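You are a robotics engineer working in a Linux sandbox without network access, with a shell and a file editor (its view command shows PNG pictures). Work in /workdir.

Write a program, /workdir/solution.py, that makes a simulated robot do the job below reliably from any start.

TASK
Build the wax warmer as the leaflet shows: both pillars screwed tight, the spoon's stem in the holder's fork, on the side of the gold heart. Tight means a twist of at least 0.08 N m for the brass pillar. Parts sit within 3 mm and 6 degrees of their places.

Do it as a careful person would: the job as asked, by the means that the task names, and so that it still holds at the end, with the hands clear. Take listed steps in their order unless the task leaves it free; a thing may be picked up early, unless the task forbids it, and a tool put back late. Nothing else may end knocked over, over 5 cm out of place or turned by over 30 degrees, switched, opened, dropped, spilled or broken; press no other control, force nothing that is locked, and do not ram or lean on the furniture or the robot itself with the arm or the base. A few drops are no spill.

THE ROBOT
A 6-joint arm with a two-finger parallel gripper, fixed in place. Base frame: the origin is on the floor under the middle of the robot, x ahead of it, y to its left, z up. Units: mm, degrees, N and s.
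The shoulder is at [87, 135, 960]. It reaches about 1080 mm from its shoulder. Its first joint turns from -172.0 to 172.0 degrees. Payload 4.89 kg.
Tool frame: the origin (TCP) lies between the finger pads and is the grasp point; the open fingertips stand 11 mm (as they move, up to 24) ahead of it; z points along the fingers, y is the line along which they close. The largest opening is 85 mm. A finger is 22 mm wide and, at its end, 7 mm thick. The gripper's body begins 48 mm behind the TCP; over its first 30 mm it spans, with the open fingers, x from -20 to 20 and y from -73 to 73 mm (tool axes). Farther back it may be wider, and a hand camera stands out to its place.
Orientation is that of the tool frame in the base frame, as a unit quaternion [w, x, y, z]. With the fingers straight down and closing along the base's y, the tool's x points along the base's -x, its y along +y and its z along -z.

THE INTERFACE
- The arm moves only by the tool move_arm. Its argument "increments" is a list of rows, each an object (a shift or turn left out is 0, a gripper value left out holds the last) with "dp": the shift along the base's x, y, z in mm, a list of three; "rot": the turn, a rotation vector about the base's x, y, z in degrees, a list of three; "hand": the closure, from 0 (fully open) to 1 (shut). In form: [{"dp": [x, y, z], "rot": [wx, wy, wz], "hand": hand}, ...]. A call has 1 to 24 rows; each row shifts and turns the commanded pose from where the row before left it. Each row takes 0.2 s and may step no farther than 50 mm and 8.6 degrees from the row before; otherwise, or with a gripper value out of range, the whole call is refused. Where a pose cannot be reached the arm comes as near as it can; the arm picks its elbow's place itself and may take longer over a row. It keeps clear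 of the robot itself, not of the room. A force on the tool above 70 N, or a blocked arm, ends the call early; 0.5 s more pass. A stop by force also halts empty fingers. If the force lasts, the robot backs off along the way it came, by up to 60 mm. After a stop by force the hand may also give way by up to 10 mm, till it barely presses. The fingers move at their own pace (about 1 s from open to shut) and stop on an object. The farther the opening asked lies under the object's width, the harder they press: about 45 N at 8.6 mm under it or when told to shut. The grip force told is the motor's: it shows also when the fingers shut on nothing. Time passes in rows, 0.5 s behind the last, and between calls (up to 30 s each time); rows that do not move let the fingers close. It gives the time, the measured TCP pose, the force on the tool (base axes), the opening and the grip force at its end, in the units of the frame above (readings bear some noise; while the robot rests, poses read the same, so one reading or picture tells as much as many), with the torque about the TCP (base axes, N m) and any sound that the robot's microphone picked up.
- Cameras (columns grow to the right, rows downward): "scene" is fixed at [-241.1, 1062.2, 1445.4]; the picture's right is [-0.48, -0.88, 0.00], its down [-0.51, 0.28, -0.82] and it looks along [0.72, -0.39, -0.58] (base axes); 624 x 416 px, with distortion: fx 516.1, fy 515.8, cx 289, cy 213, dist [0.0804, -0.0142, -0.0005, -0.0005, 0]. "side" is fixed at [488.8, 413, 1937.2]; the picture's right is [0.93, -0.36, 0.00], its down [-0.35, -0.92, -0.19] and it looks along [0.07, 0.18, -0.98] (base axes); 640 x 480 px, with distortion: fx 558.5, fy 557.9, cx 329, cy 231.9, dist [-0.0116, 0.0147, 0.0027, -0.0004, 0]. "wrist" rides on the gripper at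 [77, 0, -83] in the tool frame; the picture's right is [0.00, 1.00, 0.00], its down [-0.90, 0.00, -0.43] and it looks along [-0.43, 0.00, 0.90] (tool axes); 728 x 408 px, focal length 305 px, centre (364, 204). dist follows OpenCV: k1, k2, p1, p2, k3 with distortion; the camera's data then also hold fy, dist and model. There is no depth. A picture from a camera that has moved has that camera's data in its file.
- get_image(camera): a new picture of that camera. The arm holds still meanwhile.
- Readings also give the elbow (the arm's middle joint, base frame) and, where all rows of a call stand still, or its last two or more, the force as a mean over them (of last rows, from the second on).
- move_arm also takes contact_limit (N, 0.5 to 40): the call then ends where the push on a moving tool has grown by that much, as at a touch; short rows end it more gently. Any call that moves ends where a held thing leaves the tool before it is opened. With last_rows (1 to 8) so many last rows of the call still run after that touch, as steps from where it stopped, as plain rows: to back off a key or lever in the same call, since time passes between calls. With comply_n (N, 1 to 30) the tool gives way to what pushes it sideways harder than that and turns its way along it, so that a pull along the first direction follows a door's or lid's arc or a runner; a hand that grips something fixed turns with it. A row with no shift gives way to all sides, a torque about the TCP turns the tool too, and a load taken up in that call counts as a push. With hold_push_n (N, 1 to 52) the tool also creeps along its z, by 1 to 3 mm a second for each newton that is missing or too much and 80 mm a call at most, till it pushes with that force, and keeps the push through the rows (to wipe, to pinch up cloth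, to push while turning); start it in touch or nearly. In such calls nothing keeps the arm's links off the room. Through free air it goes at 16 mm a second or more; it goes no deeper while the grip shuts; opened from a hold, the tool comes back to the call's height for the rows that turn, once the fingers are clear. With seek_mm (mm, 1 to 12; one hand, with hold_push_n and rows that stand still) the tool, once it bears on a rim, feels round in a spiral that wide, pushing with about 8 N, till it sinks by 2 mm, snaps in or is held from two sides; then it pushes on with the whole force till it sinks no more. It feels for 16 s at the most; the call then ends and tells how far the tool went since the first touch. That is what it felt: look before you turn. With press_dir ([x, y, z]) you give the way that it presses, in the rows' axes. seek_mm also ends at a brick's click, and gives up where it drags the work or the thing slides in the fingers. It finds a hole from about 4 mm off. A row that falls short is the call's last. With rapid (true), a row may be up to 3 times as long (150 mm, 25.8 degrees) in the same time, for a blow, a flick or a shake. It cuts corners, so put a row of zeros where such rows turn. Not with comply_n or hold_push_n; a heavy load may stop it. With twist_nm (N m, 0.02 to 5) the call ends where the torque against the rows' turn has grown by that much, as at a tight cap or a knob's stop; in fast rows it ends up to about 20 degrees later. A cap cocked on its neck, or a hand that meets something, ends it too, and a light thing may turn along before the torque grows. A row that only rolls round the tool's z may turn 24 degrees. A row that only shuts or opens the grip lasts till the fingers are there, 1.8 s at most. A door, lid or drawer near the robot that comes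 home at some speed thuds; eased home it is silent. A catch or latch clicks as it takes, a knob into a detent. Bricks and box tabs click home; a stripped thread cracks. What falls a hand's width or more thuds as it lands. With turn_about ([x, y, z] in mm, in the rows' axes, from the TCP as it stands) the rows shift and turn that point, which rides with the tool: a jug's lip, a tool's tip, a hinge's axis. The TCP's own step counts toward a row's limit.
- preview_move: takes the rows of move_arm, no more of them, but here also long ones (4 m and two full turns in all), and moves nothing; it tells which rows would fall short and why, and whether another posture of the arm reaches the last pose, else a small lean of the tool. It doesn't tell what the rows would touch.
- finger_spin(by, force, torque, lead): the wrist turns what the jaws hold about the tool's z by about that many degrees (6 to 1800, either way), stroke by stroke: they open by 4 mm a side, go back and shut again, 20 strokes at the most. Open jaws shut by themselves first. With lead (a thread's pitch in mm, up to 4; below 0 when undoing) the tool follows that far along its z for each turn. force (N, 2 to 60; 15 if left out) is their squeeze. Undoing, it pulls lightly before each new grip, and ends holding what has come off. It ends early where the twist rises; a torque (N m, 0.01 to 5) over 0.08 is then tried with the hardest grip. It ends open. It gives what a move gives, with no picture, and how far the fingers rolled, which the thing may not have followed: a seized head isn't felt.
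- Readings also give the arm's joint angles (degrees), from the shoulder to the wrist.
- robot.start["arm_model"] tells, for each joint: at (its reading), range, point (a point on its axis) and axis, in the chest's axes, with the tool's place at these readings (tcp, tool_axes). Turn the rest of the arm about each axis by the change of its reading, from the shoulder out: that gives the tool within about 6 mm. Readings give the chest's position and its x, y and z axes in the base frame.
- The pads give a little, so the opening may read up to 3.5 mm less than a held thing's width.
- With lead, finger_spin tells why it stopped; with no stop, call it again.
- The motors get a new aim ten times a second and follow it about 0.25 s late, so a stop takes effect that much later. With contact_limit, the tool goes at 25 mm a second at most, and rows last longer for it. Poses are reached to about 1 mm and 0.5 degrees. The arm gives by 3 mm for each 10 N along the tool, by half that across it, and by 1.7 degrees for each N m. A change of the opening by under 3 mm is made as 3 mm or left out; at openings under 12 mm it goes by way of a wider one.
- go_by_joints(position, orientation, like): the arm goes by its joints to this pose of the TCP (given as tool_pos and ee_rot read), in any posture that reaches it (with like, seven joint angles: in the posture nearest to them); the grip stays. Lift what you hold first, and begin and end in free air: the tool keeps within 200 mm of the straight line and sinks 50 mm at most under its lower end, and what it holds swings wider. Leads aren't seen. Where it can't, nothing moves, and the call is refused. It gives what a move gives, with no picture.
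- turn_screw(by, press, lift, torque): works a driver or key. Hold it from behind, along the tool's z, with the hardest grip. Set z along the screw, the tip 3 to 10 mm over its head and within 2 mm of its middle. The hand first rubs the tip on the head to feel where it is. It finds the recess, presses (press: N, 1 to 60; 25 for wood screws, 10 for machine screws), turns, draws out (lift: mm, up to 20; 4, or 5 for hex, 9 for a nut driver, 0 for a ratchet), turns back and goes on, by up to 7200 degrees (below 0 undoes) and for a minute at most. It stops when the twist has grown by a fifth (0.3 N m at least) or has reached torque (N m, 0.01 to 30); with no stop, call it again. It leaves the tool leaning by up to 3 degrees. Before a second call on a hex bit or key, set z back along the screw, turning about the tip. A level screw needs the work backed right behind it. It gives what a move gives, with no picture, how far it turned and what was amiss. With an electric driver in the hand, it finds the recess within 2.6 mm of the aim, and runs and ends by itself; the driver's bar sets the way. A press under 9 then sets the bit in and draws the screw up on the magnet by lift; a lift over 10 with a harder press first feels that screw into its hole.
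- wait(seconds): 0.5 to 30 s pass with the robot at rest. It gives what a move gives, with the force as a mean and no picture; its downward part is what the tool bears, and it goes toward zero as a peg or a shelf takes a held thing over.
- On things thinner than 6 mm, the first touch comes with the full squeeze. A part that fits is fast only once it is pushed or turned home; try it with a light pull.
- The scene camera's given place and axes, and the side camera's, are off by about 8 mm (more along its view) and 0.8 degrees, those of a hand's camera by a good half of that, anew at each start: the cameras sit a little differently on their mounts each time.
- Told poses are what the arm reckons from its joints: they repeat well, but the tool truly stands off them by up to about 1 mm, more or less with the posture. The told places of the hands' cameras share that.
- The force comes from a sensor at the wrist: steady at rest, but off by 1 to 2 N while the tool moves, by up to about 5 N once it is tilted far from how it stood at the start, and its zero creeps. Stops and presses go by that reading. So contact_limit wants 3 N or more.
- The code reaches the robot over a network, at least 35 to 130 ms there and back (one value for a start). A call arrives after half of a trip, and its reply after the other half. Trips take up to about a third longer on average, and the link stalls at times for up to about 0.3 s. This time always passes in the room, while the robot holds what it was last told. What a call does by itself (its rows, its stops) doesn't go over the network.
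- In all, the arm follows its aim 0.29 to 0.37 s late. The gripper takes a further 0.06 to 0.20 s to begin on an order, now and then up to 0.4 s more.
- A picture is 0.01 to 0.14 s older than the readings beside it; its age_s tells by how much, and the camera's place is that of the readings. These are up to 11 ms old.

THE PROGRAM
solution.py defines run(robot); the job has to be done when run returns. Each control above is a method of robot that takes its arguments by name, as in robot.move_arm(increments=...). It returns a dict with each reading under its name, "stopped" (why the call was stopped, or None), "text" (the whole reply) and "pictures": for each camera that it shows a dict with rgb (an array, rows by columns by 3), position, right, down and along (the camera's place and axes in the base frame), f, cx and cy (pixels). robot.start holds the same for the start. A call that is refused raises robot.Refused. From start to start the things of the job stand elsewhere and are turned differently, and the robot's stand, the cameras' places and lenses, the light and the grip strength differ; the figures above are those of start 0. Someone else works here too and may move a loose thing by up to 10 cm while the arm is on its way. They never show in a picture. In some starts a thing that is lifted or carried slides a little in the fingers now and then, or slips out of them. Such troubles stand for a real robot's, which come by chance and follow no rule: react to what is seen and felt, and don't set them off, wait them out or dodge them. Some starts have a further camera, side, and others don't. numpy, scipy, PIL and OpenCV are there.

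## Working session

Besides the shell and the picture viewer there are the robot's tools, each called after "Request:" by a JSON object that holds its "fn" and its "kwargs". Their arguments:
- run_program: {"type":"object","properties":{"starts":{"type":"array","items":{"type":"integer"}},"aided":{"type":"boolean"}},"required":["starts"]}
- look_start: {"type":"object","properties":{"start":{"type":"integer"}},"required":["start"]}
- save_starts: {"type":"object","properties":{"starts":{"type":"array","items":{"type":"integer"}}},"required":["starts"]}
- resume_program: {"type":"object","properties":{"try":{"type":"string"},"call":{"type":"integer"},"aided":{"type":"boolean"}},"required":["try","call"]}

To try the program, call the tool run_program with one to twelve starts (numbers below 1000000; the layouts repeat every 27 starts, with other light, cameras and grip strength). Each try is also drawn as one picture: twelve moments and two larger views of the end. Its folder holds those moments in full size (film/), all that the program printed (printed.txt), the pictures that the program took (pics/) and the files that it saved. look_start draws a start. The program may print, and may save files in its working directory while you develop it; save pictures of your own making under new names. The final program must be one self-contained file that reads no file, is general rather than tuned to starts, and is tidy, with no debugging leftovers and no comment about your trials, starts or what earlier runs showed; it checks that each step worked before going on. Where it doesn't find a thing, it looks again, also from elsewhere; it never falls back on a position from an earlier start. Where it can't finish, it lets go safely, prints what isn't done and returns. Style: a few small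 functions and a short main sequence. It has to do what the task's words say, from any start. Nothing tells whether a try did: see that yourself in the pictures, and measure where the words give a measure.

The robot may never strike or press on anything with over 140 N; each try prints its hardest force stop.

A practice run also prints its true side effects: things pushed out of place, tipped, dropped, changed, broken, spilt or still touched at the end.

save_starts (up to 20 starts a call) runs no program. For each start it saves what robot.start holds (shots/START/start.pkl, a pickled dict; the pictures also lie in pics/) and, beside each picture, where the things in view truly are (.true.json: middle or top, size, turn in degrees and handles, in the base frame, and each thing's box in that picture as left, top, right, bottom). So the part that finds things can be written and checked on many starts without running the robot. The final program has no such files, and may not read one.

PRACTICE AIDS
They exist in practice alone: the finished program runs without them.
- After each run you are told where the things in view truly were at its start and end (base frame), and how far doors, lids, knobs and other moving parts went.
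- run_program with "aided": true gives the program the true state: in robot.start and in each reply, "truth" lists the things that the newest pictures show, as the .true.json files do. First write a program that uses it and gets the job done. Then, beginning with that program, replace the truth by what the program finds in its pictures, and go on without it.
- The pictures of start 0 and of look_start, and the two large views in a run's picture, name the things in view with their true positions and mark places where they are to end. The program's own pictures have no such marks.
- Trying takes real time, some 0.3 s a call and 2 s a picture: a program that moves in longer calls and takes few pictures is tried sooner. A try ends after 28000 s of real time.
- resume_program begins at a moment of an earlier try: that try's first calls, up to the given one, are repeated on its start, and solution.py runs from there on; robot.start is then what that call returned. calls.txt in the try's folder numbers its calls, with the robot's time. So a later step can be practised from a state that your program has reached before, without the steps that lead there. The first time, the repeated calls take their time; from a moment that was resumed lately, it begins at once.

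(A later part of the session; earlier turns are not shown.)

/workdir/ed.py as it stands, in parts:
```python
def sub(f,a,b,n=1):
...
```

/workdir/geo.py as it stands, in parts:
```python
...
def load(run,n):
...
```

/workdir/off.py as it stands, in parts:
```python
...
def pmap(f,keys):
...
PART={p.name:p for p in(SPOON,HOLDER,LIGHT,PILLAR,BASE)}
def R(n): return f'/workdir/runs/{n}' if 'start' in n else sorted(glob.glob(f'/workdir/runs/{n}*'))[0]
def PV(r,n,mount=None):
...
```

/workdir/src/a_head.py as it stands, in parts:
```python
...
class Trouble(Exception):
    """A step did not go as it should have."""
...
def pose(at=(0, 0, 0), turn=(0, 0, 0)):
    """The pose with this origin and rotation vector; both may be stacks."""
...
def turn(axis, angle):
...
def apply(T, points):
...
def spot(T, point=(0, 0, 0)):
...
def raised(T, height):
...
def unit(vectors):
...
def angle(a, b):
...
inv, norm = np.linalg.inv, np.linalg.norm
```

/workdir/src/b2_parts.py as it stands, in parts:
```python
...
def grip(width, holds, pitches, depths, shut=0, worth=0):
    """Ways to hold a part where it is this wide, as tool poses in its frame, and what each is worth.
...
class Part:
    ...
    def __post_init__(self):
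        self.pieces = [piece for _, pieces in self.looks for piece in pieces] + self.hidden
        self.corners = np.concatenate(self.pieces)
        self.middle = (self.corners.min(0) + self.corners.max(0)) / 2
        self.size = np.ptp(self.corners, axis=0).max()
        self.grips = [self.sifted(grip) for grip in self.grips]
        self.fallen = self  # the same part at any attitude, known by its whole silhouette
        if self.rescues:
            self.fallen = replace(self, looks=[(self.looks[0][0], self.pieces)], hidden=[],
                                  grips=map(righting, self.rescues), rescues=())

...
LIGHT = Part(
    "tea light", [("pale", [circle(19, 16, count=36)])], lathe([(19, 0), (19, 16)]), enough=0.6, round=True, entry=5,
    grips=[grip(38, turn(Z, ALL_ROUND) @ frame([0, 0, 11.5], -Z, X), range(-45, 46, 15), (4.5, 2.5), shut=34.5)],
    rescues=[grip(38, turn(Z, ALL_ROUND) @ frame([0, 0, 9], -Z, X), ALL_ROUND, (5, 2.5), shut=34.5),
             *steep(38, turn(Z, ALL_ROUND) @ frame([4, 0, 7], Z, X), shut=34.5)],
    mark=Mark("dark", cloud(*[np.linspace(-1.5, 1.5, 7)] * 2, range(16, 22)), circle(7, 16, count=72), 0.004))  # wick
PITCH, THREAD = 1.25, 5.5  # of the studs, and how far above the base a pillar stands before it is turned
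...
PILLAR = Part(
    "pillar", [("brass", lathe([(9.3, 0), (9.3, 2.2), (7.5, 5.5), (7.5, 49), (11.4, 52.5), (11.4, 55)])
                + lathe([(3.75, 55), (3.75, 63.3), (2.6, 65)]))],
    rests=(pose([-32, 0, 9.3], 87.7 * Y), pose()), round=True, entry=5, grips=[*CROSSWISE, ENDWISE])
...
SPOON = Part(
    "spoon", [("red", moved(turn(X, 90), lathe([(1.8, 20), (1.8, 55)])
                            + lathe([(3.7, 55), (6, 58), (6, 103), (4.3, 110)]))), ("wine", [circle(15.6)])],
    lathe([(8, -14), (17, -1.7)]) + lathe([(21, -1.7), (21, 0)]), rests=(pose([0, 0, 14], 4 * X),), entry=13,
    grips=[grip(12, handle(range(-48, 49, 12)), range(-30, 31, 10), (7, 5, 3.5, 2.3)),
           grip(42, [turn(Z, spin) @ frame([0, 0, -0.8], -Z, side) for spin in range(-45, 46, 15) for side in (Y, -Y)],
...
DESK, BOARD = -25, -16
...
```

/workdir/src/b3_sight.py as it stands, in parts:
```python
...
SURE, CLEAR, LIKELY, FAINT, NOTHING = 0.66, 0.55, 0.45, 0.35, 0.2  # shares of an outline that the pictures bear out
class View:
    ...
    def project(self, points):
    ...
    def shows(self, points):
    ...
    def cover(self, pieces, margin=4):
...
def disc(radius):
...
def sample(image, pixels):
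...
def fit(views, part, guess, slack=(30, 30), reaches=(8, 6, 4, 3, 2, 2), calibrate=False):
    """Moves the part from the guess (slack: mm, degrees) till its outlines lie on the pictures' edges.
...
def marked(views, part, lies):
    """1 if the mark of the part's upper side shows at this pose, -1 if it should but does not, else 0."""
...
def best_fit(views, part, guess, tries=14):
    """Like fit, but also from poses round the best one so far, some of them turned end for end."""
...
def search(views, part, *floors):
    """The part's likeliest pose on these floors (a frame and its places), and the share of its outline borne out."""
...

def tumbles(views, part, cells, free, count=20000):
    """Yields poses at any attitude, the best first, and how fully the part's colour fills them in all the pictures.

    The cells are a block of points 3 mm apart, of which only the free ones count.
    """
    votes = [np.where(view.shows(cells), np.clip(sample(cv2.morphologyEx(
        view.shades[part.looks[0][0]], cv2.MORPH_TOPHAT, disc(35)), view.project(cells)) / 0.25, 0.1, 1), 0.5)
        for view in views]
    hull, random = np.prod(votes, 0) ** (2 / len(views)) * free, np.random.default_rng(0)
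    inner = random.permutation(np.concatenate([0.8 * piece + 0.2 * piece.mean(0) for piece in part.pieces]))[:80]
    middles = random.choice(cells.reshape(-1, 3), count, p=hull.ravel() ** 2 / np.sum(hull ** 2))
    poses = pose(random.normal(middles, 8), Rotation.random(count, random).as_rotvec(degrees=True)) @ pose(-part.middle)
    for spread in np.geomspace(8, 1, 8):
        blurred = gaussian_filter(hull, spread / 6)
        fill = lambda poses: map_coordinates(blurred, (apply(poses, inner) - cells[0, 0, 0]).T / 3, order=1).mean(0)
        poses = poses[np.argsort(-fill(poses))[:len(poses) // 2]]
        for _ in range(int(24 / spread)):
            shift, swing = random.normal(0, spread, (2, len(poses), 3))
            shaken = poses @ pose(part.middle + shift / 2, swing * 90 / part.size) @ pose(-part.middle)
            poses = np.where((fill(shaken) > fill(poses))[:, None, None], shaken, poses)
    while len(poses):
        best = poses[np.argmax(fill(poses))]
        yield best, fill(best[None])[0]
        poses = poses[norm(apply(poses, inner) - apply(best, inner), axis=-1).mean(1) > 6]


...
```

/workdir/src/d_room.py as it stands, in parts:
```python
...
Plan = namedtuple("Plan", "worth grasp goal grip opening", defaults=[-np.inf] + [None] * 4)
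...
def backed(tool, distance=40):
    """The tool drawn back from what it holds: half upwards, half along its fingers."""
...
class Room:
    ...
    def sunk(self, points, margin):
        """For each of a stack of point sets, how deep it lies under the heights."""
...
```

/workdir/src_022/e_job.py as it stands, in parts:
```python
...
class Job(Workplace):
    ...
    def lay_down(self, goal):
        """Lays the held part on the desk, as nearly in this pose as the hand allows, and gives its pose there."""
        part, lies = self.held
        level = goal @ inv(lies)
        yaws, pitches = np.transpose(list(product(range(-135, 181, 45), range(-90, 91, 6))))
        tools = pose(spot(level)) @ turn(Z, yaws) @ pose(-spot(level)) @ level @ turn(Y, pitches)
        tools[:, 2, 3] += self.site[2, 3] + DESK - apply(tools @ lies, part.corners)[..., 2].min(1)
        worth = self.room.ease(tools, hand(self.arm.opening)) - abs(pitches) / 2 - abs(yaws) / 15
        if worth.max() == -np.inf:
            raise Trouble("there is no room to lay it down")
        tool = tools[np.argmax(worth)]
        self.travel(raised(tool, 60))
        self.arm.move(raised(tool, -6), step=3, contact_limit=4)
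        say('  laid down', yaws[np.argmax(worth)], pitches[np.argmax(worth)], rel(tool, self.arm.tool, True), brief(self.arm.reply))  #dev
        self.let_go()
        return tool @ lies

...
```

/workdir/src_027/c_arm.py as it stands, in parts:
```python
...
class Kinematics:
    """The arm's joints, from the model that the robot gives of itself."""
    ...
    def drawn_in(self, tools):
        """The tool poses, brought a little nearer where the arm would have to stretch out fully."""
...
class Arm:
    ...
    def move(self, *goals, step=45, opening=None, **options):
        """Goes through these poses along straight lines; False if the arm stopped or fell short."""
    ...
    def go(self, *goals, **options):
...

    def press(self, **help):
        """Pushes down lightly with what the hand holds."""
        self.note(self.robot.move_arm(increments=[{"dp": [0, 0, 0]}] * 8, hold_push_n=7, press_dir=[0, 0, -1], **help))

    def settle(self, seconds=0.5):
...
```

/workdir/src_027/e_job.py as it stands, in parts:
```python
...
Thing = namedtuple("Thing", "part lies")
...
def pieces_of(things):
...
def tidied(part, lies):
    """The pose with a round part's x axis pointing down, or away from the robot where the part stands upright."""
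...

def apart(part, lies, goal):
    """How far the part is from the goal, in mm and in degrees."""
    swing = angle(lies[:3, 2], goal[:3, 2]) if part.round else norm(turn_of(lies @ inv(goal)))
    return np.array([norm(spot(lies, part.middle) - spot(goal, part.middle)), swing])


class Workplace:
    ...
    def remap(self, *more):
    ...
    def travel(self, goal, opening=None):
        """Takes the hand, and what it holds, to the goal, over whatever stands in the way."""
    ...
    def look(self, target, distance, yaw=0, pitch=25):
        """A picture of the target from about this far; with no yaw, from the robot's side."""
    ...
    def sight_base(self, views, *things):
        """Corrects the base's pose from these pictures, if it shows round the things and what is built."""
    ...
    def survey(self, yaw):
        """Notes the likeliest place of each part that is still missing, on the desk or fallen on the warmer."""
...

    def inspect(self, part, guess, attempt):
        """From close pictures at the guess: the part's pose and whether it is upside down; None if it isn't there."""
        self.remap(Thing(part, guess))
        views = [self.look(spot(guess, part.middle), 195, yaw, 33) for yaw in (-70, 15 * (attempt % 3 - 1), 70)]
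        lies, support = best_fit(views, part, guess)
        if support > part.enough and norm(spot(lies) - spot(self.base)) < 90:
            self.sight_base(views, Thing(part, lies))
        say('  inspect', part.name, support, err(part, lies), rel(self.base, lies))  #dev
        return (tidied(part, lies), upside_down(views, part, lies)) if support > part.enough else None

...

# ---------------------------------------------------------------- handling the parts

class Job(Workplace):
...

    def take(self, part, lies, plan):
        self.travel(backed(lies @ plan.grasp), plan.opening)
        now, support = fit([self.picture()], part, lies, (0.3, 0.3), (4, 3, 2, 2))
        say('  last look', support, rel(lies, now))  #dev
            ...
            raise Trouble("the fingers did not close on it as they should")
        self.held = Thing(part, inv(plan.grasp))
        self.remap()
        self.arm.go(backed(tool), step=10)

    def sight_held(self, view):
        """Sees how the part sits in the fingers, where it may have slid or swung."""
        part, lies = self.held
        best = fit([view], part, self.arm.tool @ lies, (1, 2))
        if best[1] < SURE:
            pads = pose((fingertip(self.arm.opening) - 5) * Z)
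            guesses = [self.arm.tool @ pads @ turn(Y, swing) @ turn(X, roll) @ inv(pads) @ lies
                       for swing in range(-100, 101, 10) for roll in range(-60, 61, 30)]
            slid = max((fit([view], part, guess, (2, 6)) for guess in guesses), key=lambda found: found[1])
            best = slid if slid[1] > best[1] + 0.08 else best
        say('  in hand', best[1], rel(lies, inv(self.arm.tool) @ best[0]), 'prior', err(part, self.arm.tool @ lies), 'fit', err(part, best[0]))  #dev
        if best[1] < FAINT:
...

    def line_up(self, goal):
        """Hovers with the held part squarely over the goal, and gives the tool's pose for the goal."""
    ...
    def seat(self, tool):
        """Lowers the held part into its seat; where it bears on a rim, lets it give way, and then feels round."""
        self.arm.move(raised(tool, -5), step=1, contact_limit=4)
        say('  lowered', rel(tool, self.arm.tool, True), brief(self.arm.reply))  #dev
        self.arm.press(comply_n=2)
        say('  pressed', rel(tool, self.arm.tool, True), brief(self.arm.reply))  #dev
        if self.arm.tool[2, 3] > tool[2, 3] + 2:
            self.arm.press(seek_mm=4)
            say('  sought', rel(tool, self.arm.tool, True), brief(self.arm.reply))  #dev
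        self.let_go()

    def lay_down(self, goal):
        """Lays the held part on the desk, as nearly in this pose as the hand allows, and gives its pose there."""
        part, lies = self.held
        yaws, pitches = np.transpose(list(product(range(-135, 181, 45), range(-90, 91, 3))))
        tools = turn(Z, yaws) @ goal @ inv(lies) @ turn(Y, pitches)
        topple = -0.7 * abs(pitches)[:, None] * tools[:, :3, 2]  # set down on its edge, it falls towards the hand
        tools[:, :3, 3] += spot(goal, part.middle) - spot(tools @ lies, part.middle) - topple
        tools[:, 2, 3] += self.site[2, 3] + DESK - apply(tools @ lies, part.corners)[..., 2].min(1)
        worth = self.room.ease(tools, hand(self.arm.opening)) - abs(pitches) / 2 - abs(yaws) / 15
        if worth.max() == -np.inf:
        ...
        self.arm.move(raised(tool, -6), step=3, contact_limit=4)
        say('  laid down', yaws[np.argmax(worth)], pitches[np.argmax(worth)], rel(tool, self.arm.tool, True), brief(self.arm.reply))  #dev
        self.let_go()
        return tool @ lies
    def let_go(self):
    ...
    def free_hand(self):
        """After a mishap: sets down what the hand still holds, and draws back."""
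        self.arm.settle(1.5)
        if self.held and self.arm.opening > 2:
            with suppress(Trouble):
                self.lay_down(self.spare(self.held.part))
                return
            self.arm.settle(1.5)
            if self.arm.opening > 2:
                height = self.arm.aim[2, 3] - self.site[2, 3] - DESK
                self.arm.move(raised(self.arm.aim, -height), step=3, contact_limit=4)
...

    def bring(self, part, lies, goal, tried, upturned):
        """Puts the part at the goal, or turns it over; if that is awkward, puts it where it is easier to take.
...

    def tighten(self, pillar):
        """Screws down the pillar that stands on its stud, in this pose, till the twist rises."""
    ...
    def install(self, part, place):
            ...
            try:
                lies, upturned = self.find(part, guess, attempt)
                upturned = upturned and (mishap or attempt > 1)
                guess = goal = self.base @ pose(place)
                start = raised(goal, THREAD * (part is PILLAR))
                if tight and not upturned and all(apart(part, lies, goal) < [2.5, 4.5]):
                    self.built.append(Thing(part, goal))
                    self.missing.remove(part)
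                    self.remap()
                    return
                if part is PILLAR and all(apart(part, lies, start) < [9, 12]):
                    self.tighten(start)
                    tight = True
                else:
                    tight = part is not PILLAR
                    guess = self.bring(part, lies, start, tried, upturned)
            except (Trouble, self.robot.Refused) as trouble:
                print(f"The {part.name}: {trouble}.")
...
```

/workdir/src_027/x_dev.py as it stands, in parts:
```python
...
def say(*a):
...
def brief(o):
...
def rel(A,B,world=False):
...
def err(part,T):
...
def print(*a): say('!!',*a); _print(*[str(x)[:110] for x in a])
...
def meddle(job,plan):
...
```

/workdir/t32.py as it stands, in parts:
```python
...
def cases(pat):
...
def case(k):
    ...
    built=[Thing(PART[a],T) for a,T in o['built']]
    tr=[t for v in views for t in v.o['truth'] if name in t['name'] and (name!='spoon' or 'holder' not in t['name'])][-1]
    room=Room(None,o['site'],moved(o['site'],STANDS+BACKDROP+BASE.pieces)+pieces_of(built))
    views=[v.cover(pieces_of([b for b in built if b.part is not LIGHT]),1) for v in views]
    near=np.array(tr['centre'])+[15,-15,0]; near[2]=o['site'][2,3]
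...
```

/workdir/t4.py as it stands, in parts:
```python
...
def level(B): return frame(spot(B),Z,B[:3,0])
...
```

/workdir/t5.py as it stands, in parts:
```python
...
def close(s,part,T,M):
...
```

```bash
cd /workdir; python3 - <<'EOF'
s=open('t32.py').read()
s=s.replace("'holder' not in t['name'])][-1]","'holder' not in t['name'])]\n    if not tr: return '-'\n    tr=tr[-1]")
open('t32.py','w').write(s)
EOF
time python3 t32.py | sed 's/_start/_/; s/  */ /g'
```

```text
88
022_5 46 tea light ord 0.93 t24 | solid 0.48 e[2.3 2.1 4.7] tilt 51/154 z[0.5 0.6] mark 1 3.3s
022_5 51 tea light ord 1.00 t8 | solid 0.31 e[68.7 2.2 8.1] tilt 119/172 z[-0.6 -0.6] mark 1 3.3s
022_5 56 tea light ord 0.99 t8 | solid 0.29 e[72.8 -2.3 10.5] tilt 119/172 z[-0.6 -0.6] mark 0 3.4s
022_5 61 tea light ord 1.00 t1 | solid 0.32 e[ 9.9 90.6 -12.6] tilt 28/180 z[0.4 0.3] mark 1 3.3s
022_5 232 holder ord 0.22 t6 | solid 0.66 e[ 3.5 -0.8 2. ] tilt 2/0 z[ 0. -0.] mark 1 3.7s
022_5 242 holder ord 0.23 t6 | solid 0.63 e[ 3.6 -0.6 2.2] tilt 3/0 z[ 0. -0.] mark 1 3.7s
022_5 269 spoon ord 0.75 t49 | solid 0.76 e[ 0.3 -1. 1.2] tilt 53/49 z[ 0.8 -0.2] mark 1 3.0s
022_5 319 spoon ord 0.61 t4 | solid 0.84 e[ 0.7 -0.8 0.3] tilt 179/180 z[0. 0.] mark 0 3.0s
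022_5 324 spoon ord 0.60 t2 | solid 0.75 e[ 0.5 -1.7 0.3] tilt 164/180 z[-0.2 0.2] mark 0 3.2s
022_9 158 holder ord 0.54 t65 | solid 0.79 e[-0.8 -0.7 -1.6] tilt 64/64 z[ 0.2 -0.9] mark 1 3.5s
024_1 39 spoon ord 0.32 t61 | solid 0.87 e[1.3 0.3 0.6] tilt 175/175 z[-0.1 -0.1] mark 0 3.5s
024_1 45 spoon ord 0.71 t4 | solid 0.89 e[1.1 0.1 1. ] tilt 175/175 z[-0.1 -0.1] mark 0 3.3s
024_1 94 tea light ord 0.58 t63 | solid 0.52 e[79.3 93.2 11. ] tilt 130/90 z[-0.5 -0.5] mark 1 3.1s
024_1 100 tea light ord 0.72 t90 | solid 0.37 e[90.1 83.3 14.3] tilt 120/90 z[-0.6 -0.6] mark 1 3.1s
024_1 120 tea light ord 0.75 t90 | solid 0.37 e[92.8 80.5 14.7] tilt 122/90 z[-0.6 -0.6] mark 1 3.1s
024_12 27 spoon ord 0.62 t4 | solid 0.84 e[ 0.2 -0.9 0.9] tilt 175/175 z[ 0. -0.1] mark 0 3.3s
024_12 83 tea light ord 0.66 t88 | solid 0.31 e[28.8 70.8 21.7] tilt 61/90 z[0.6 0.6] mark 0 3.1s
024_7 27 spoon ord 0.63 t4 | solid 0.67 e[ 0.1 -1.4 0.8] tilt 168/175 z[-0.2 0.1] mark 0 3.2s
024_7 87 tea light ord 1.00 t24 | solid 0.49 e[-0.8 1.9 3.6] tilt 123/154 z[ 0. -0.8] mark 0 3.2s
024_7 94 tea light ord 0.62 t90 | solid 0.29 e[106.6 78.6 27.7] tilt 42/90 z[0.5 0.4] mark 0 3.0s
025_12 29 holder ord 0.68 t3 | solid 0.66 e[2. 0.2 1.4] tilt 176/175 z[-0.1 -0. ] mark 0 3.8s
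025_12 38 holder ord 0.63 t2 | solid 0.65 e[1.2 0.9 1.7] tilt 176/175 z[-0. -0.] mark 0 3.5s
025_12 64 tea light ord 0.66 t87 | solid 0.88 e[ 0.4 -0.7 0.4] tilt 89/90 z[-0.4 0.9] mark 1 3.0s
025_12 73 tea light ord 0.58 t63 | solid 0.90 e[-0.6 0.1 -0. ] tilt 90/90 z[0.7 0.7] mark 0 3.3s
025_12 81 tea light ord 0.62 t86 | solid 0.94 e[-0.4 0. 0.3] tilt 90/90 z[0.7 0.7] mark 0 3.4s
025_12 102 spoon ord 0.72 t6 | solid 0.87 e[0.3 0. 0.4] tilt 175/175 z[-0.1 -0.1] mark 0 3.3s
025_2 38 holder ord 0.77 t5 | solid 0.65 e[2.5 1.5 8.4] tilt 3/175 z[0. 0.] mark 1 4.1s
025_2 64 tea light ord 0.51 t54 | solid 0.13 e[114.4 91.2 36.7] tilt 112/90 z[0.2 0.9] mark 0 3.2s
025_2 72 tea light ord 0.52 t53 | solid 0.11 e[114.4 86.2 38.6] tilt 105/90 z[-0.3 0.9] mark 0 3.2s
025_2 80 tea light ord 0.53 t54 | solid 0.13 e[119. 89.2 36.2] tilt 107/90 z[-0.1 0.9] mark 0 3.2s
025_2 88 tea light ord 0.53 t62 | solid 0.12 e[117. 88.3 36.7] tilt 107/90 z[-0. 1.] mark 0 3.2s
025_7 29 holder ord 0.76 t5 | solid 0.63 e[3.4 0.9 7.6] tilt 4/175 z[0.1 0.1] mark 1 4.0s
025_7 55 tea light ord 0.59 t44 | solid 0.90 e[-1. -1. 0.1] tilt 90/90 z[-1. 0.3] mark 1 3.3s
025_7 71 tea light ord 0.60 t63 | solid 0.90 e[-0.9 -0.8 0. ] tilt 90/90 z[-1. 0.3] mark 1 3.1s
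-
026_11 53 tea light ord 0.57 t63 | solid 0.22 e[28.6 3.9 87.5] tilt 65/90 z[-0.8 0.5] mark 1 3.1s
026_11 83 tea light ord 0.52 t63 | solid 0.47 e[67.1 55.8 25.3] tilt 126/90 z[-0.6 -0.6] mark 1 3.2s
026_11 116 tea light ord 0.55 t63 | solid 0.47 e[67.1 56.3 25.1] tilt 126/90 z[-0.6 -0.6] mark 1 3.1s
026_11 149 tea light ord 0.54 t64 | solid 0.22 e[28.5 2.4 88.9] tilt 62/90 z[-0.7 0.5] mark 1 3.1s
026_4 37 tea light ord 0.85 t90 | solid 0.89 e[0.7 0.7 0.9] tilt 90/90 z[-1. 0.] mark 1 3.2s
026_4 54 tea light ord 0.60 t63 | solid 0.42 e[63.6 65.4 25.3] tilt 125/90 z[-0.6 -0.6] mark 1 3.2s
026_4 62 tea light ord 0.61 t82 | solid 0.40 e[62.6 70.9 17.1] tilt 109/90 z[-0.7 -0.6] mark 1 3.2s
-
026_4 177 holder ord 0.72 t5 | solid 0.64 e[3.5 2.9 7.9] tilt 4/175 z[0. 0.1] mark 1 3.5s
026_4 185 holder ord 0.71 t5 | solid 0.62 e[3.6 2.9 8. ] tilt 4/175 z[0.1 0.1] mark 1 3.8s
026_4 219 spoon ord 0.64 t11 | solid 0.80 e[1. 0.8 0.9] tilt 175/175 z[-0.1 -0.1] mark 0 3.1s
026_4 227 spoon ord 0.63 t8 | solid 0.81 e[0.9 0.8 1.1] tilt 174/175 z[-0.1 -0.1] mark 0 3.1s
026_7 29 tea light ord 0.61 t64 | solid 0.33 e[57. 68.5 17.1] tilt 71/90 z[0.7 0.6] mark 0 3.1s
026_7 37 tea light ord 0.65 t82 | solid 0.42 e[57.3 69.2 16.5] tilt 108/90 z[-0.7 -0.7] mark 1 2.9s
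026_7 108 holder ord 0.75 t4 | solid 0.64 e[ 4.1 -0.6 6.9] tilt 6/175 z[ 0.1 -0. ] mark 1 3.9s
026_7 116 holder ord 0.76 t4 | solid 0.67 e[ 3.5 -0.9 0.5] tilt 174/175 z[-0.1 0. ] mark 0 3.8s
026_7 159 spoon ord 0.69 t4 | solid 0.76 e[-1.3 -0.8 0.4] tilt 169/175 z[ 0.1 -0.2] mark 0 3.2s
026_7 167 spoon ord 0.71 t6 | solid 0.83 e[-0.5 -1. 0.1] tilt 175/175 z[-0. -0.1] mark 0 3.4s
027_29 45 tea light ord 0.69 t90 | solid 0.82 e[1.3 0.7 1.2] tilt 90/90 z[-0.9 0.4] mark 1 2.9s
027_29 67 tea light ord 0.56 t90 | solid 0.87 e[1.3 0.5 1.5] tilt 90/90 z[-0.9 0.4] mark 1 3.1s
027_29 78 tea light ord 0.70 t92 | solid 0.85 e[1.3 0.7 1.3] tilt 90/90 z[-0.9 0.4] mark 1 2.9s
027_29 100 tea light ord 0.58 t90 | solid 0.86 e[1.4 0.6 1.5] tilt 90/90 z[-0.9 0.4] mark 1 3.1s
027_31 102 spoon ord 0.63 t29 | solid 0.76 e[ 1.1 -0.1 2.1] tilt 153/150 z[0.3 0.3] mark 0 3.2s
027_31 106 spoon ord 0.71 t58 | solid 0.89 e[ 0.7 -0.4 1.2] tilt 174/175 z[-0. -0.1] mark 0 3.5s
027_31 117 spoon ord 0.69 t47 | solid 0.89 e[ 0.5 -0.5 1.5] tilt 174/175 z[-0. -0.1] mark 0 3.3s
027_31 128 spoon ord 0.71 t69 | solid 0.88 e[ 0.6 -0.4 1.2] tilt 174/175 z[-0. -0.1] mark 0 3.4s
027_37 113 holder ord 0.38 t69 | solid 0.81 e[ 1.3 0.3 -1.1] tilt 73/74 z[0.4 0.9] mark 1 3.6s
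027_37 124 holder ord 0.46 t72 | solid 0.74 e[ 1.3 0.3 -1.2] tilt 74/74 z[0.4 0.9] mark 1 3.8s
027_37 135 holder ord 0.54 t78 | solid 0.86 e[ 1.2 0.4 -0.8] tilt 74/74 z[0.4 0.9] mark 1 3.4s
027_37 146 holder ord 0.45 t77 | solid 0.80 e[ 1.3 0.2 -0.8] tilt 73/74 z[0.4 0.9] mark 1 3.5s
real	1m49.998s
user	3m26.395s
sys	0m6.840s
```

```bash
cd /workdir; cat > /tmp/e4.py <<'EOF'
from ed import sub
s=open('/workdir/src/b3_sight.py').read()
a=s.index('def tumbles(')
s=s[:a]+'''def filled(views, colour, cells):
    """For each cell, how well the pictures agree that a small thing of this colour is there (0 to 1)."""
    votes = []
    for view in views:
        shade = sample(cv2.morphologyEx(view.shades[colour], cv2.MORPH_TOPHAT, disc(35)), view.project(cells))
        votes.append(np.where(view.shows(cells), np.clip(shade / 0.25, 0.1, 1), 0.5))
    return np.prod(votes, 0) ** (2 / len(views))


def tumbles(views, part, floor, count=20000):
    """Yields poses at any attitude above this point, and how fully the part's colour fills them: the best first."""
    reach, random = part.size, np.random.default_rng(0)
    cells = floor + np.moveaxis(np.mgrid[-reach:reach:3, -reach:reach:3, 0:reach + 40:3], 0, -1)
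    hull = filled(views, part.looks[0][0], cells)
    inner = random.permutation(np.concatenate([0.8 * piece + 0.2 * piece.mean(0) for piece in part.pieces]))[:80]
    middles = random.normal(random.choice(cells.reshape(-1, 3), count, p=hull.ravel() ** 2 / np.sum(hull ** 2)), 8)
    poses = pose(middles, Rotation.random(count, random).as_rotvec(degrees=True)) @ pose(-part.middle)

    def fill(poses):
        return map_coordinates(blurred, (apply(poses, inner) - cells[0, 0, 0]).T / 3, order=1).mean(0)

    for spread in np.geomspace(8, 1, 8):
        blurred = gaussian_filter(hull, spread / 6)
        poses = poses[np.argsort(-fill(poses))[:len(poses) // 2]]
        for _ in range(int(24 / spread)):
            shift, swing = random.normal(0, spread, (2, len(poses), 3))
            shaken = poses @ pose(part.middle + shift / 2, swing * 90 / part.size) @ pose(-part.middle)
            poses = np.where((fill(shaken) > fill(poses))[:, None, None], shaken, poses)
    while len(poses):
        best = poses[np.argmax(fill(poses))]
        yield best, fill(best[None])[0]
        poses = poses[norm(apply(poses, inner) - apply(best, inner), axis=-1).mean(1) > 6]


def search_fallen(views, part, floor):
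    """The part's likeliest pose at any attitude above this point, and the share of its silhouette borne out."""
    found = []
    for guess, fill in islice(tumbles(views, part, floor), 10):
        lies, support = fit(views, part, guess, (10, 15), (5, 4, 3, 2, 2))
        found.append((support + fill + 0.06 * marked(views, part, lies), lies, support))
    return max(found, key=lambda entry: entry[0])[1:]
'''
open('/workdir/src/b3_sight.py','w').write(s)

s=open('/workdir/src/e_job.py').read()
a=s.index('    def inspect('); b=s.index('# ---------------------------------------------------------------- handling the parts')
s=s[:a]+'''    def recognise(self, views, part, guess, doubt):
        """The part, or its fallen self, as these pictures show it near the guess; None if it isn't there."""
        lies, support = best_fit(views, part, guess)
        say('  inspect', part.name, support, err(part, lies), rel(self.base, lies))  #dev
        support *= upright(part, lies)
        if doubt and (support < CLEAR or marked(views, part, lies) < 0):
            pillars = pieces_of(thing for thing in self.built if thing.part is PILLAR)
            floor = np.r_[spot(lies, part.middle)[:2], self.site[2, 3] + DESK]
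            fallen, more = search_fallen([view.cover(pillars, 1) for view in views], part.fallen, floor)
            say('  fallen', part.name, more, err(part, fallen), rel(self.base, fallen))  #dev
            if more > max(support, CLEAR):
                if not upright(part, fallen):
                    return Thing(part.fallen, fallen)
                lies, support = best_fit(views, part, fallen)
        if support < part.enough:
            return None
        if doubt and marked(views, part, lies) < 0:
            return Thing(part.fallen, lies @ pose(part.top * Z, 180 * Y))
        return Thing(part, lies)

    def inspect(self, part, guess, attempt, doubt):
        """Like recognise, from new close pictures all round the guess. Attempts vary the view."""
        self.remap(Thing(part, guess))
        views = [self.look(spot(guess, part.middle), 195, yaw, 33) for yaw in (-70, 15 * (attempt % 3 - 1), 70)]
        thing = self.recognise(views, part, guess, doubt)
        if thing and norm(spot(thing.lies) - spot(self.base)) < 90:
            self.sight_base(views, thing)
        return thing and Thing(thing.part, tidied(*thing))

    def find(self, part, guess, attempt, doubt):
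        """Inspects the part: at the guess, or else wherever one of its kind lies. In doubt, it may have fallen over."""
        if guess is not None and (seen := self.inspect(part, guess, attempt, doubt)):
            return seen
        self.survey((0, 40, -40)[attempt % 3])
        alike = [thing for thing in self.loose if thing.part is part]
        alike.sort(key=lambda thing: norm(spot(thing.lies) - spot(self.base)), reverse=attempt % 3 == 2)
        for thing in alike:
            if seen := self.inspect(*thing, attempt, doubt or attempt > 0):
                self.loose = [other for other in self.loose if other is not thing]
                return seen
        raise Trouble("it is nowhere to be seen")


'''+s[b:]
a=s.index('    def bring('); b=s.index('    def tighten(')
s=s[:a]+'''    def rescue(self, part, lies, tried):
        """Takes a fallen part wherever the hand can, and lays it on the desk, as nearly upright as may be."""
        self.remap()
        spare, plan = self.spare(part), self.room.plan(part, lies, raised(lies, 100), tried)
        self.take(part, lies, plan, tried)
        self.lay_down(spare)

    def bring(self, part, lies, goal, tried):
        """Puts the part at the goal or, if that is awkward, where it is easier to take. Gives its new pose if known."""
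        self.remap()
        spare, plan, detour = self.spare(part), self.room.plan(part, lies, goal, tried), Plan()
        if plan.worth < 15 and norm(spot(lies) - spot(spare)) > 40:
            detour = self.room.plan(part, lies, spare, tried)
        if detour.worth > plan.worth:
            self.take(part, lies, detour, tried)
            return self.lay_down(detour.goal)
        if plan.grasp is None:
            return self.rescue(part.fallen, lies, tried)
        self.take(part, lies, plan, tried)
        self.seat(self.line_up(plan.goal))
        return goal

'''+s[b:]
open('/workdir/src/e_job.py','w').write(s)

sub('e_job.py','''def apart(part, lies, goal):''','''def upright(part, lies):
    """Whether the part has its upper side up, if it has one."""
    return part.mark is None or angle(lies[:3, 2], Z) < 40


def apart(part, lies, goal):''')
sub('e_job.py','''    def take(self, part, lies, plan):
        self.travel(backed(lies @ plan.grasp), plan.opening)
''','''    def take(self, part, lies, plan, tried):
        """Grips the part as planned, after a last look, and lifts it."""
        if plan.grasp is None:
            raise Trouble("there is no room for the hand")
        say('  plan', plan.worth, 'tilt', angle((lies @ plan.grasp)[:3, 2], -Z), angle(plan.grasp[:3, 2], -Z), 'open', plan.opening, 'grasp', spot(plan.grasp), 'tool x', plan.grasp[:3, 0])  #dev
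        tried.append(plan.grasp)
        self.remap(Thing(part, lies))
        self.travel(backed(lies @ plan.grasp), plan.opening)
''')
sub('e_job.py','''        self.held = Thing(part, inv(plan.grasp))
        self.remap()
        self.arm.go(backed(tool), step=10)
''','''        self.held = Thing(part, inv(plan.grasp))
        self.lift(tool)
        meddle(self, plan)  #dev

    def lift(self, tool):
        """Raises what the hand has gripped till it is clear of all; if it catches, lowers it again and lets go."""
        self.remap()
        corners = apply(tool @ self.held.lies, self.held.part.corners)
        height = max(self.room.sunk(corners[None], 2)[0] + 10, 30)
        if not self.arm.move(*self.arm.kin.drawn_in([raised(tool, height)]), step=5, contact_limit=9):
            if self.arm.holds():
                self.arm.move(tool, step=5, contact_limit=9)
                self.let_go()
            raise Trouble("it slipped or caught as it was lifted")
''')
sub('c_arm.py','''    def press(self''','''    def holds(self):
        """Whether something is between the fingers, once they have had the time to close."""
        self.settle(1.5)
        return self.opening > 2 and self.reply["finger_force"] > 2

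    def press(self''')
sub('e_job.py','''        self.arm.settle(1.5)
        if self.held and self.arm.opening > 2:
            with suppress(Trouble):
                self.lay_down(self.spare(self.held.part))
                return
            self.arm.settle(1.5)
            if self.arm.opening > 2:
''','''        if self.arm.holds() and self.held:
            with suppress(Trouble):
                self.lay_down(self.spare(self.held.part))
                return
            if self.arm.holds():
''')
sub('e_job.py','''        if best[1] < SURE:
            pads''','''        if best[1] < SURE and part is not LIGHT:
            pads''')
sub('e_job.py','''        self.arm.move(raised(tool, -5), step=1, contact_limit=4)
        say('  lowered', rel(tool, self.arm.tool, True), brief(self.arm.reply))  #dev
        self.arm.press(comply_n=2)
        say('  pressed', rel(tool, self.arm.tool, True), brief(self.arm.reply))  #dev
        if self.arm.tool[2, 3] > tool[2, 3] + 2:
            self.arm.press(seek_mm=4)
            say('  sought', rel(tool, self.arm.tool, True), brief(self.arm.reply))  #dev
''','''        self.arm.move(raised(tool, -2), step=1, contact_limit=4)
        say('  lowered', rel(tool, self.arm.tool, True), brief(self.arm.reply))  #dev
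        for aid in ({"comply_n": 2}, {"seek_mm": 4}):
            if self.arm.tool[2, 3] > tool[2, 3] + 2 and self.held.part is not SPOON:  # a push would lever that out
                self.arm.press(**aid)
                say('  pressed' if 'comply_n' in aid else '  sought', rel(tool, self.arm.tool, True), brief(self.arm.reply))  #dev
''')
sub('c_arm.py','''    def press(self, **help):''','''    def press(self, **aid):''')
sub('c_arm.py','''press_dir=[0, 0, -1], **help))''','''press_dir=[0, 0, -1], **aid))''')
sub('e_job.py','''        yaws, pitches = np.transpose(list(product(range(-135, 181, 45), range(-90, 91, 3))))
        tools = turn(Z, yaws) @ goal @ inv(lies) @ turn(Y, pitches)
        topple = -0.7 * abs(pitches)[:, None] * tools[:, :3, 2]  # set down on its edge, it falls towards the hand
''','''        level = goal @ inv(lies)
        yaws, tips = np.transpose(list(product(range(-135, 181, 45), range(0, 181, 3))))
        tools = turn(Z, yaws) @ turn(unit(np.cross(level[:3, 2], -Z) + level[:3, 1] / 100), tips) @ level
        topple = -0.7 * tips[:, None] * tools[:, :3, 2]  # set down on its edge, it falls towards the hand
''')
sub('e_job.py','''- abs(pitches) / 2 - abs(yaws) / 15''','''- tips / 2 - abs(yaws) / 15''')
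sub('e_job.py','''pitches[np.argmax(worth)]''','''tips[np.argmax(worth)]''')
sub('e_job.py','''                lies, upturned = self.find(part, guess, attempt)
                upturned = upturned and (mishap or attempt > 1)
                guess = goal = self.base @ pose(place)
                start = raised(goal, THREAD * (part is PILLAR))
                if tight and not upturned and all(apart(part, lies, goal) < [2.5, 4.5]):
                    self.built.append(Thing(part, goal))
                    self.missing.remove(part)
                    self.remap()
                    return
                if part is PILLAR and all(apart(part, lies, start) < [9, 12]):
                    self.tighten(start)
                    tight = True
                else:
                    tight = part is not PILLAR
                    guess = self.bring(part, lies, start, tried, upturned)
''','''                found, lies = self.find(part, guess, attempt, mishap or attempt > 1)
                guess = goal = self.base @ pose(place)
                start = raised(goal, THREAD * (part is PILLAR))
                if found is not part:
                    guess = self.rescue(found, lies, tried)
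                elif tight and all(apart(part, lies, goal) < [2.5, 4.5]):
                    self.built.append(Thing(part, goal))
                    self.missing.remove(part)
                    return self.remap()
                elif part is PILLAR and all(apart(part, lies, start) < [9, 12]):
                    self.tighten(start)
                    tight = True
                else:
                    tight = part is not PILLAR
                    guess = self.bring(part, lies, start, tried)
''')
sub('b2_parts.py','''        self.size = np.ptp(self.corners, axis=0).max()
''','''        self.size = np.ptp(self.corners, axis=0).max()
        self.top = np.concatenate(self.looks[0][1])[:, 2].mean()  # the height of its first outline
''')
EOF
python3 /tmp/e4.py; cat > t33.py <<'EOF'
from t32 import *
def world(o):
    j=Job.__new__(Job); j.arm=type('A',(),{})(); j.arm.kin=KIN; j.base,j.site=o['base'],o['site']; j.built=[Thing(PART[a],T) for a,T in o['built']]; j.loose=[]; j.held=None; j.remap(); return j
KIN=Kinematics(pickle.load(open(sorted(glob.glob('shots/*/start.pkl'))[0],'rb')))
off.err=off.rel=lambda *a:''
def case(k):
    r,n,name,s0,t0=k
    views=[PV(r,i) for i in (n-2,n-1,n)]; o=views[-1].o; part=PART[name]; j=world(o)
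    tr=[t for v in views for t in v.o['truth'] if name in t['name'] and (name!='spoon' or 'holder' not in t['name'])]
    if not tr: return '-'
    tr=tr[-1]
    l=[l for l in open(R(r)+'/log.txt') if f'/p{n}]   inspect' in l][0]; m=re.search(r'd\[(.*?)\] r\[(.*?)\]',l)
    g=o['base']@pose(np.array(m[1].split(),float),np.array(m[2].split(),float))
    t=time.time(); th=j.recognise(views,part,g,True)
    if not th: return '%s %d %s NONE true tilt %d'%(r,n,name,tr['tilt'])
    T=tidied(*th); p=j.room.plan(th.part,T,raised(T,100),[]) if th.part is not part else None
    return '%s %d %s %s e%s tilt %.0f/%d z%s %.0fs'%(r,n,name,'FALLEN' if p else 'ord',(spot(T,part.middle)-tr['centre']).round(1),angle(T[:3,2],Z),tr['tilt'],T[:2,2].round(1),time.time()-t)+(
        '' if not p else ' noplan' if p.grasp is None else ' w %.0f width %g lean %.0f alpha %.0f'%(p.worth,p.grip.width,angle((T@p.grasp)[:3,2],-Z),angle(p.grasp[:3,2],-Z)))
if __name__=='__main__':
    from collections import Counter
    c=Counter(); D=[]
    for k in cases('02[2-7]_start*'):
        c[k[0],k[2]]+=1
        if c[k[0],k[2]]<=(4 if k[2]=='tea light' else 2): D.append(k)
    for l in pmap(case,D): print(l)
EOF
grep -n "shots/" t24.py | head -3; time python3 t33.py | sed 's/_start/_/; s/  */ /g'
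```

```text
3:    def __init__(s,n): s.start=pickle.load(open(f'shots/{n}/start.pkl','rb'))
022_5 46 tea light FALLEN e[-0.1 -0.9 -0.3] tilt 156/154 z[-0.3 -0.3] 2s w 6 width 38 lean 26 alpha 130
022_5 51 tea light FALLEN e[ 0.4 -0.9 -1.9] tilt 172/172 z[0.1 0. ] 3s w -5 width 38 lean 39 alpha 134
022_5 56 tea light FALLEN e[-0. -0.9 -0.7] tilt 172/172 z[0.1 0. ] 2s w -4 width 38 lean 43 alpha 130
022_5 61 tea light FALLEN e[ 0.6 -0.6 -1.3] tilt 179/180 z[0. 0.] 3s w -11 width 38 lean 49 alpha 130
022_5 232 holder NONE true tilt 0
022_5 242 holder NONE true tilt 0
022_5 269 spoon FALLEN e[ 6.4 -2.7 5.6] tilt 125/49 z[-0.8 0.2] 5s w 14 width 12 lean 21 alpha 104
022_5 319 spoon FALLEN e[ 0.7 -0.8 0.3] tilt 178/180 z[0. 0.] 5s w -0 width 12 lean 50 alpha 130
022_9 158 holder FALLEN e[-0.8 -0.7 -1.6] tilt 64/64 z[ 0.2 -0.9] 5s w 20 width 48 lean 45 alpha 30
024_1 39 spoon FALLEN e[1.2 0.4 0.7] tilt 175/175 z[-0. -0.1] 5s w 2 width 12 lean 46 alpha 130
024_1 45 spoon FALLEN e[1.1 0.1 1. ] tilt 175/175 z[-0.1 -0.1] 5s w 2 width 12 lean 46 alpha 130
024_1 94 tea light FALLEN e[ 0.9 -0.2 0.6] tilt 91/90 z[ 0. -1.] 3s w 21 width 38 lean 17 alpha 75
024_1 100 tea light FALLEN e[ 0.8 -0.3 0.8] tilt 89/90 z[-0. 1.] 2s w 22 width 38 lean 16 alpha 75
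024_1 120 tea light FALLEN e[ 0.2 -0.1 0.6] tilt 90/90 z[-1. 0.3] 2s w 21 width 38 lean 17 alpha 75
024_12 27 spoon FALLEN e[1.4 0.4 1.1] tilt 154/175 z[-0.3 -0.3] 5s w 4 width 12 lean 46 alpha 126
024_12 83 tea light FALLEN e[ 0.1 -0.5 0.8] tilt 90/90 z[ 0.3 -1. ] 2s w 21 width 38 lean 17 alpha 75
024_7 27 spoon FALLEN e[-1.5 0.2 0.6] tilt 157/175 z[ 0.2 -0.3] 4s w 4 width 12 lean 46 alpha 126
024_7 87 tea light FALLEN e[-0.4 -1.4 -0.4] tilt 156/154 z[ 0. -0.4] 2s w 9 width 38 lean 51 alpha 105
024_7 94 tea light FALLEN e[-0.2 -0.1 0.1] tilt 91/90 z[0.7 0.7] 2s w 22 width 38 lean 16 alpha 75
025_12 29 holder FALLEN e[ 2.5 -0.4 -0.1] tilt 177/175 z[-0.1 -0. ] 5s w -7 width 23 lean 46 alpha 134
025_12 38 holder FALLEN e[1.2 0.9 1.7] tilt 176/175 z[-0. -0.] 5s w -4 width 23 lean 46 alpha 134
025_12 64 tea light FALLEN e[ 0.2 -0.7 0.9] tilt 90/90 z[ 0.4 -0.9] 2s w 21 width 38 lean 16 alpha 75
025_12 73 tea light FALLEN e[-0.5 0.1 -0.1] tilt 90/90 z[0.7 0.7] 2s w 22 width 38 lean 16 alpha 75
025_12 81 tea light FALLEN e[-0.4 0. 0.4] tilt 90/90 z[0.7 0.7] 2s w 22 width 38 lean 16 alpha 75
025_12 102 spoon FALLEN e[0.3 0. 0.4] tilt 175/175 z[-0.1 -0.1] 5s w 2 width 12 lean 45 alpha 130
025_2 38 holder FALLEN e[2.1 1.1 1. ] tilt 175/175 z[-0. -0.1] 5s w -4 width 23 lean 46 alpha 134
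025_2 64 tea light FALLEN e[-0.8 -0.1 1.5] tilt 90/90 z[-0.2 1. ] 2s w 21 width 38 lean 17 alpha 75
025_2 72 tea light FALLEN e[-0.8 -0.2 1.4] tilt 90/90 z[-0.2 1. ] 3s w 21 width 38 lean 17 alpha 75
025_2 80 tea light FALLEN e[-0.7 -0.1 1.5] tilt 90/90 z[-0.2 1. ] 3s w 21 width 38 lean 17 alpha 75
025_2 88 tea light FALLEN e[-0.6 0.1 1.2] tilt 90/90 z[-0.2 1. ] 2s w 21 width 38 lean 16 alpha 75
025_7 29 holder FALLEN e[ 3.1 0.3 -0.1] tilt 176/175 z[-0.1 -0.1] 6s w -7 width 23 lean 46 alpha 134
025_7 55 tea light FALLEN e[-1. -1. 0.1] tilt 90/90 z[-1. 0.3] 2s w 21 width 38 lean 17 alpha 75
025_7 71 tea light FALLEN e[-0.9 -0.8 0. ] tilt 90/90 z[-1. 0.3] 2s w 21 width 38 lean 17 alpha 75
-
026_11 53 tea light FALLEN e[-1.2 -0.4 0.9] tilt 90/90 z[-1. -0.3] 2s w 21 width 38 lean 16 alpha 75
026_11 83 tea light FALLEN e[-1.4 -0.8 1.3] tilt 90/90 z[1. 0.3] 2s w 22 width 38 lean 16 alpha 75
026_11 116 tea light FALLEN e[-1.8 -0.6 1.6] tilt 91/90 z[1. 0.3] 3s w 21 width 38 lean 17 alpha 75
026_11 149 tea light FALLEN e[-1.4 -0.9 1.8] tilt 90/90 z[1. 0.3] 2s w 21 width 38 lean 16 alpha 75
026_4 37 tea light FALLEN e[0.7 0.6 0.8] tilt 90/90 z[ 1. -0.] 3s w 22 width 38 lean 16 alpha 75
026_4 54 tea light FALLEN e[ 0.4 -0.5 1.4] tilt 90/90 z[-0. -1.] 2s w 21 width 38 lean 17 alpha 75
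026_4 62 tea light FALLEN e[ 0.2 -0.4 1.3] tilt 91/90 z[-0. -1.] 2s w 21 width 38 lean 17 alpha 75
-
026_4 177 holder FALLEN e[3.2 2.2 0.6] tilt 175/175 z[-0. -0.1] 5s w -6 width 23 lean 50 alpha 130
026_4 185 holder FALLEN e[3.3 2.3 0.3] tilt 175/175 z[-0.1 -0.1] 5s w -7 width 23 lean 46 alpha 134
026_4 219 spoon FALLEN e[-0.3 1.2 -1.9] tilt 169/175 z[-0.1 -0.1] 5s w 3 width 12 lean 42 alpha 128
026_4 227 spoon FALLEN e[0.6 1.2 1.6] tilt 170/175 z[-0.1 -0.2] 5s w 2 width 12 lean 47 alpha 128
026_7 29 tea light FALLEN e[ 0. -0.7 0. ] tilt 90/90 z[-0. -1.] 2s w 21 width 38 lean 17 alpha 75
026_7 37 tea light FALLEN e[ 0. -0.6 -0.2] tilt 90/90 z[-0. -1.] 2s w 21 width 38 lean 17 alpha 75
026_7 108 holder FALLEN e[ 3.6 -0.8 -0.3] tilt 176/175 z[-0.1 0. ] 6s w -7 width 23 lean 46 alpha 134
026_7 116 holder FALLEN e[ 3.7 -1.1 -0.2] tilt 176/175 z[-0.1 0. ] 6s w -7 width 23 lean 46 alpha 134
026_7 159 spoon FALLEN e[-0.7 -1.2 0.1] tilt 175/175 z[-0. -0.1] 5s w 2 width 12 lean 46 alpha 130
026_7 167 spoon FALLEN e[-0.9 -1. 0.1] tilt 173/175 z[ 0. -0.1] 5s w 2 width 12 lean 46 alpha 130
027_29 45 tea light FALLEN e[1.3 0.7 1.1] tilt 90/90 z[-0.9 0.4] 2s w 22 width 38 lean 16 alpha 75
027_29 67 tea light FALLEN e[1.3 0.5 1.5] tilt 90/90 z[-0.9 0.4] 2s w 22 width 38 lean 16 alpha 75
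027_29 78 tea light FALLEN e[1.3 0.7 1.3] tilt 90/90 z[-0.9 0.4] 2s w 21 width 38 lean 16 alpha 75
027_29 100 tea light FALLEN e[1.4 0.6 1.4] tilt 90/90 z[-0.9 0.4] 2s w 22 width 38 lean 16 alpha 75
027_31 102 spoon FALLEN e[3.1 2.6 2.7] tilt 151/150 z[-0.3 -0.4] 5s w -9 width 12 lean 46 alpha 105
027_31 106 spoon FALLEN e[ 3.1 -3.9 -1. ] tilt 107/175 z[-0.7 0.7] 5s w 16 width 12 lean 4 alpha 105
027_37 113 holder FALLEN e[ 1.3 0.3 -1.1] tilt 74/74 z[0.4 0.9] 5s w 23 width 12.6 lean 22 alpha 75
027_37 124 holder FALLEN e[ 1.3 0.2 -1.1] tilt 74/74 z[0.4 0.9] 5s w 19 width 5 lean 18 alpha 90
real	1m48.298s
user	3m21.202s
sys	0m10.228s
```

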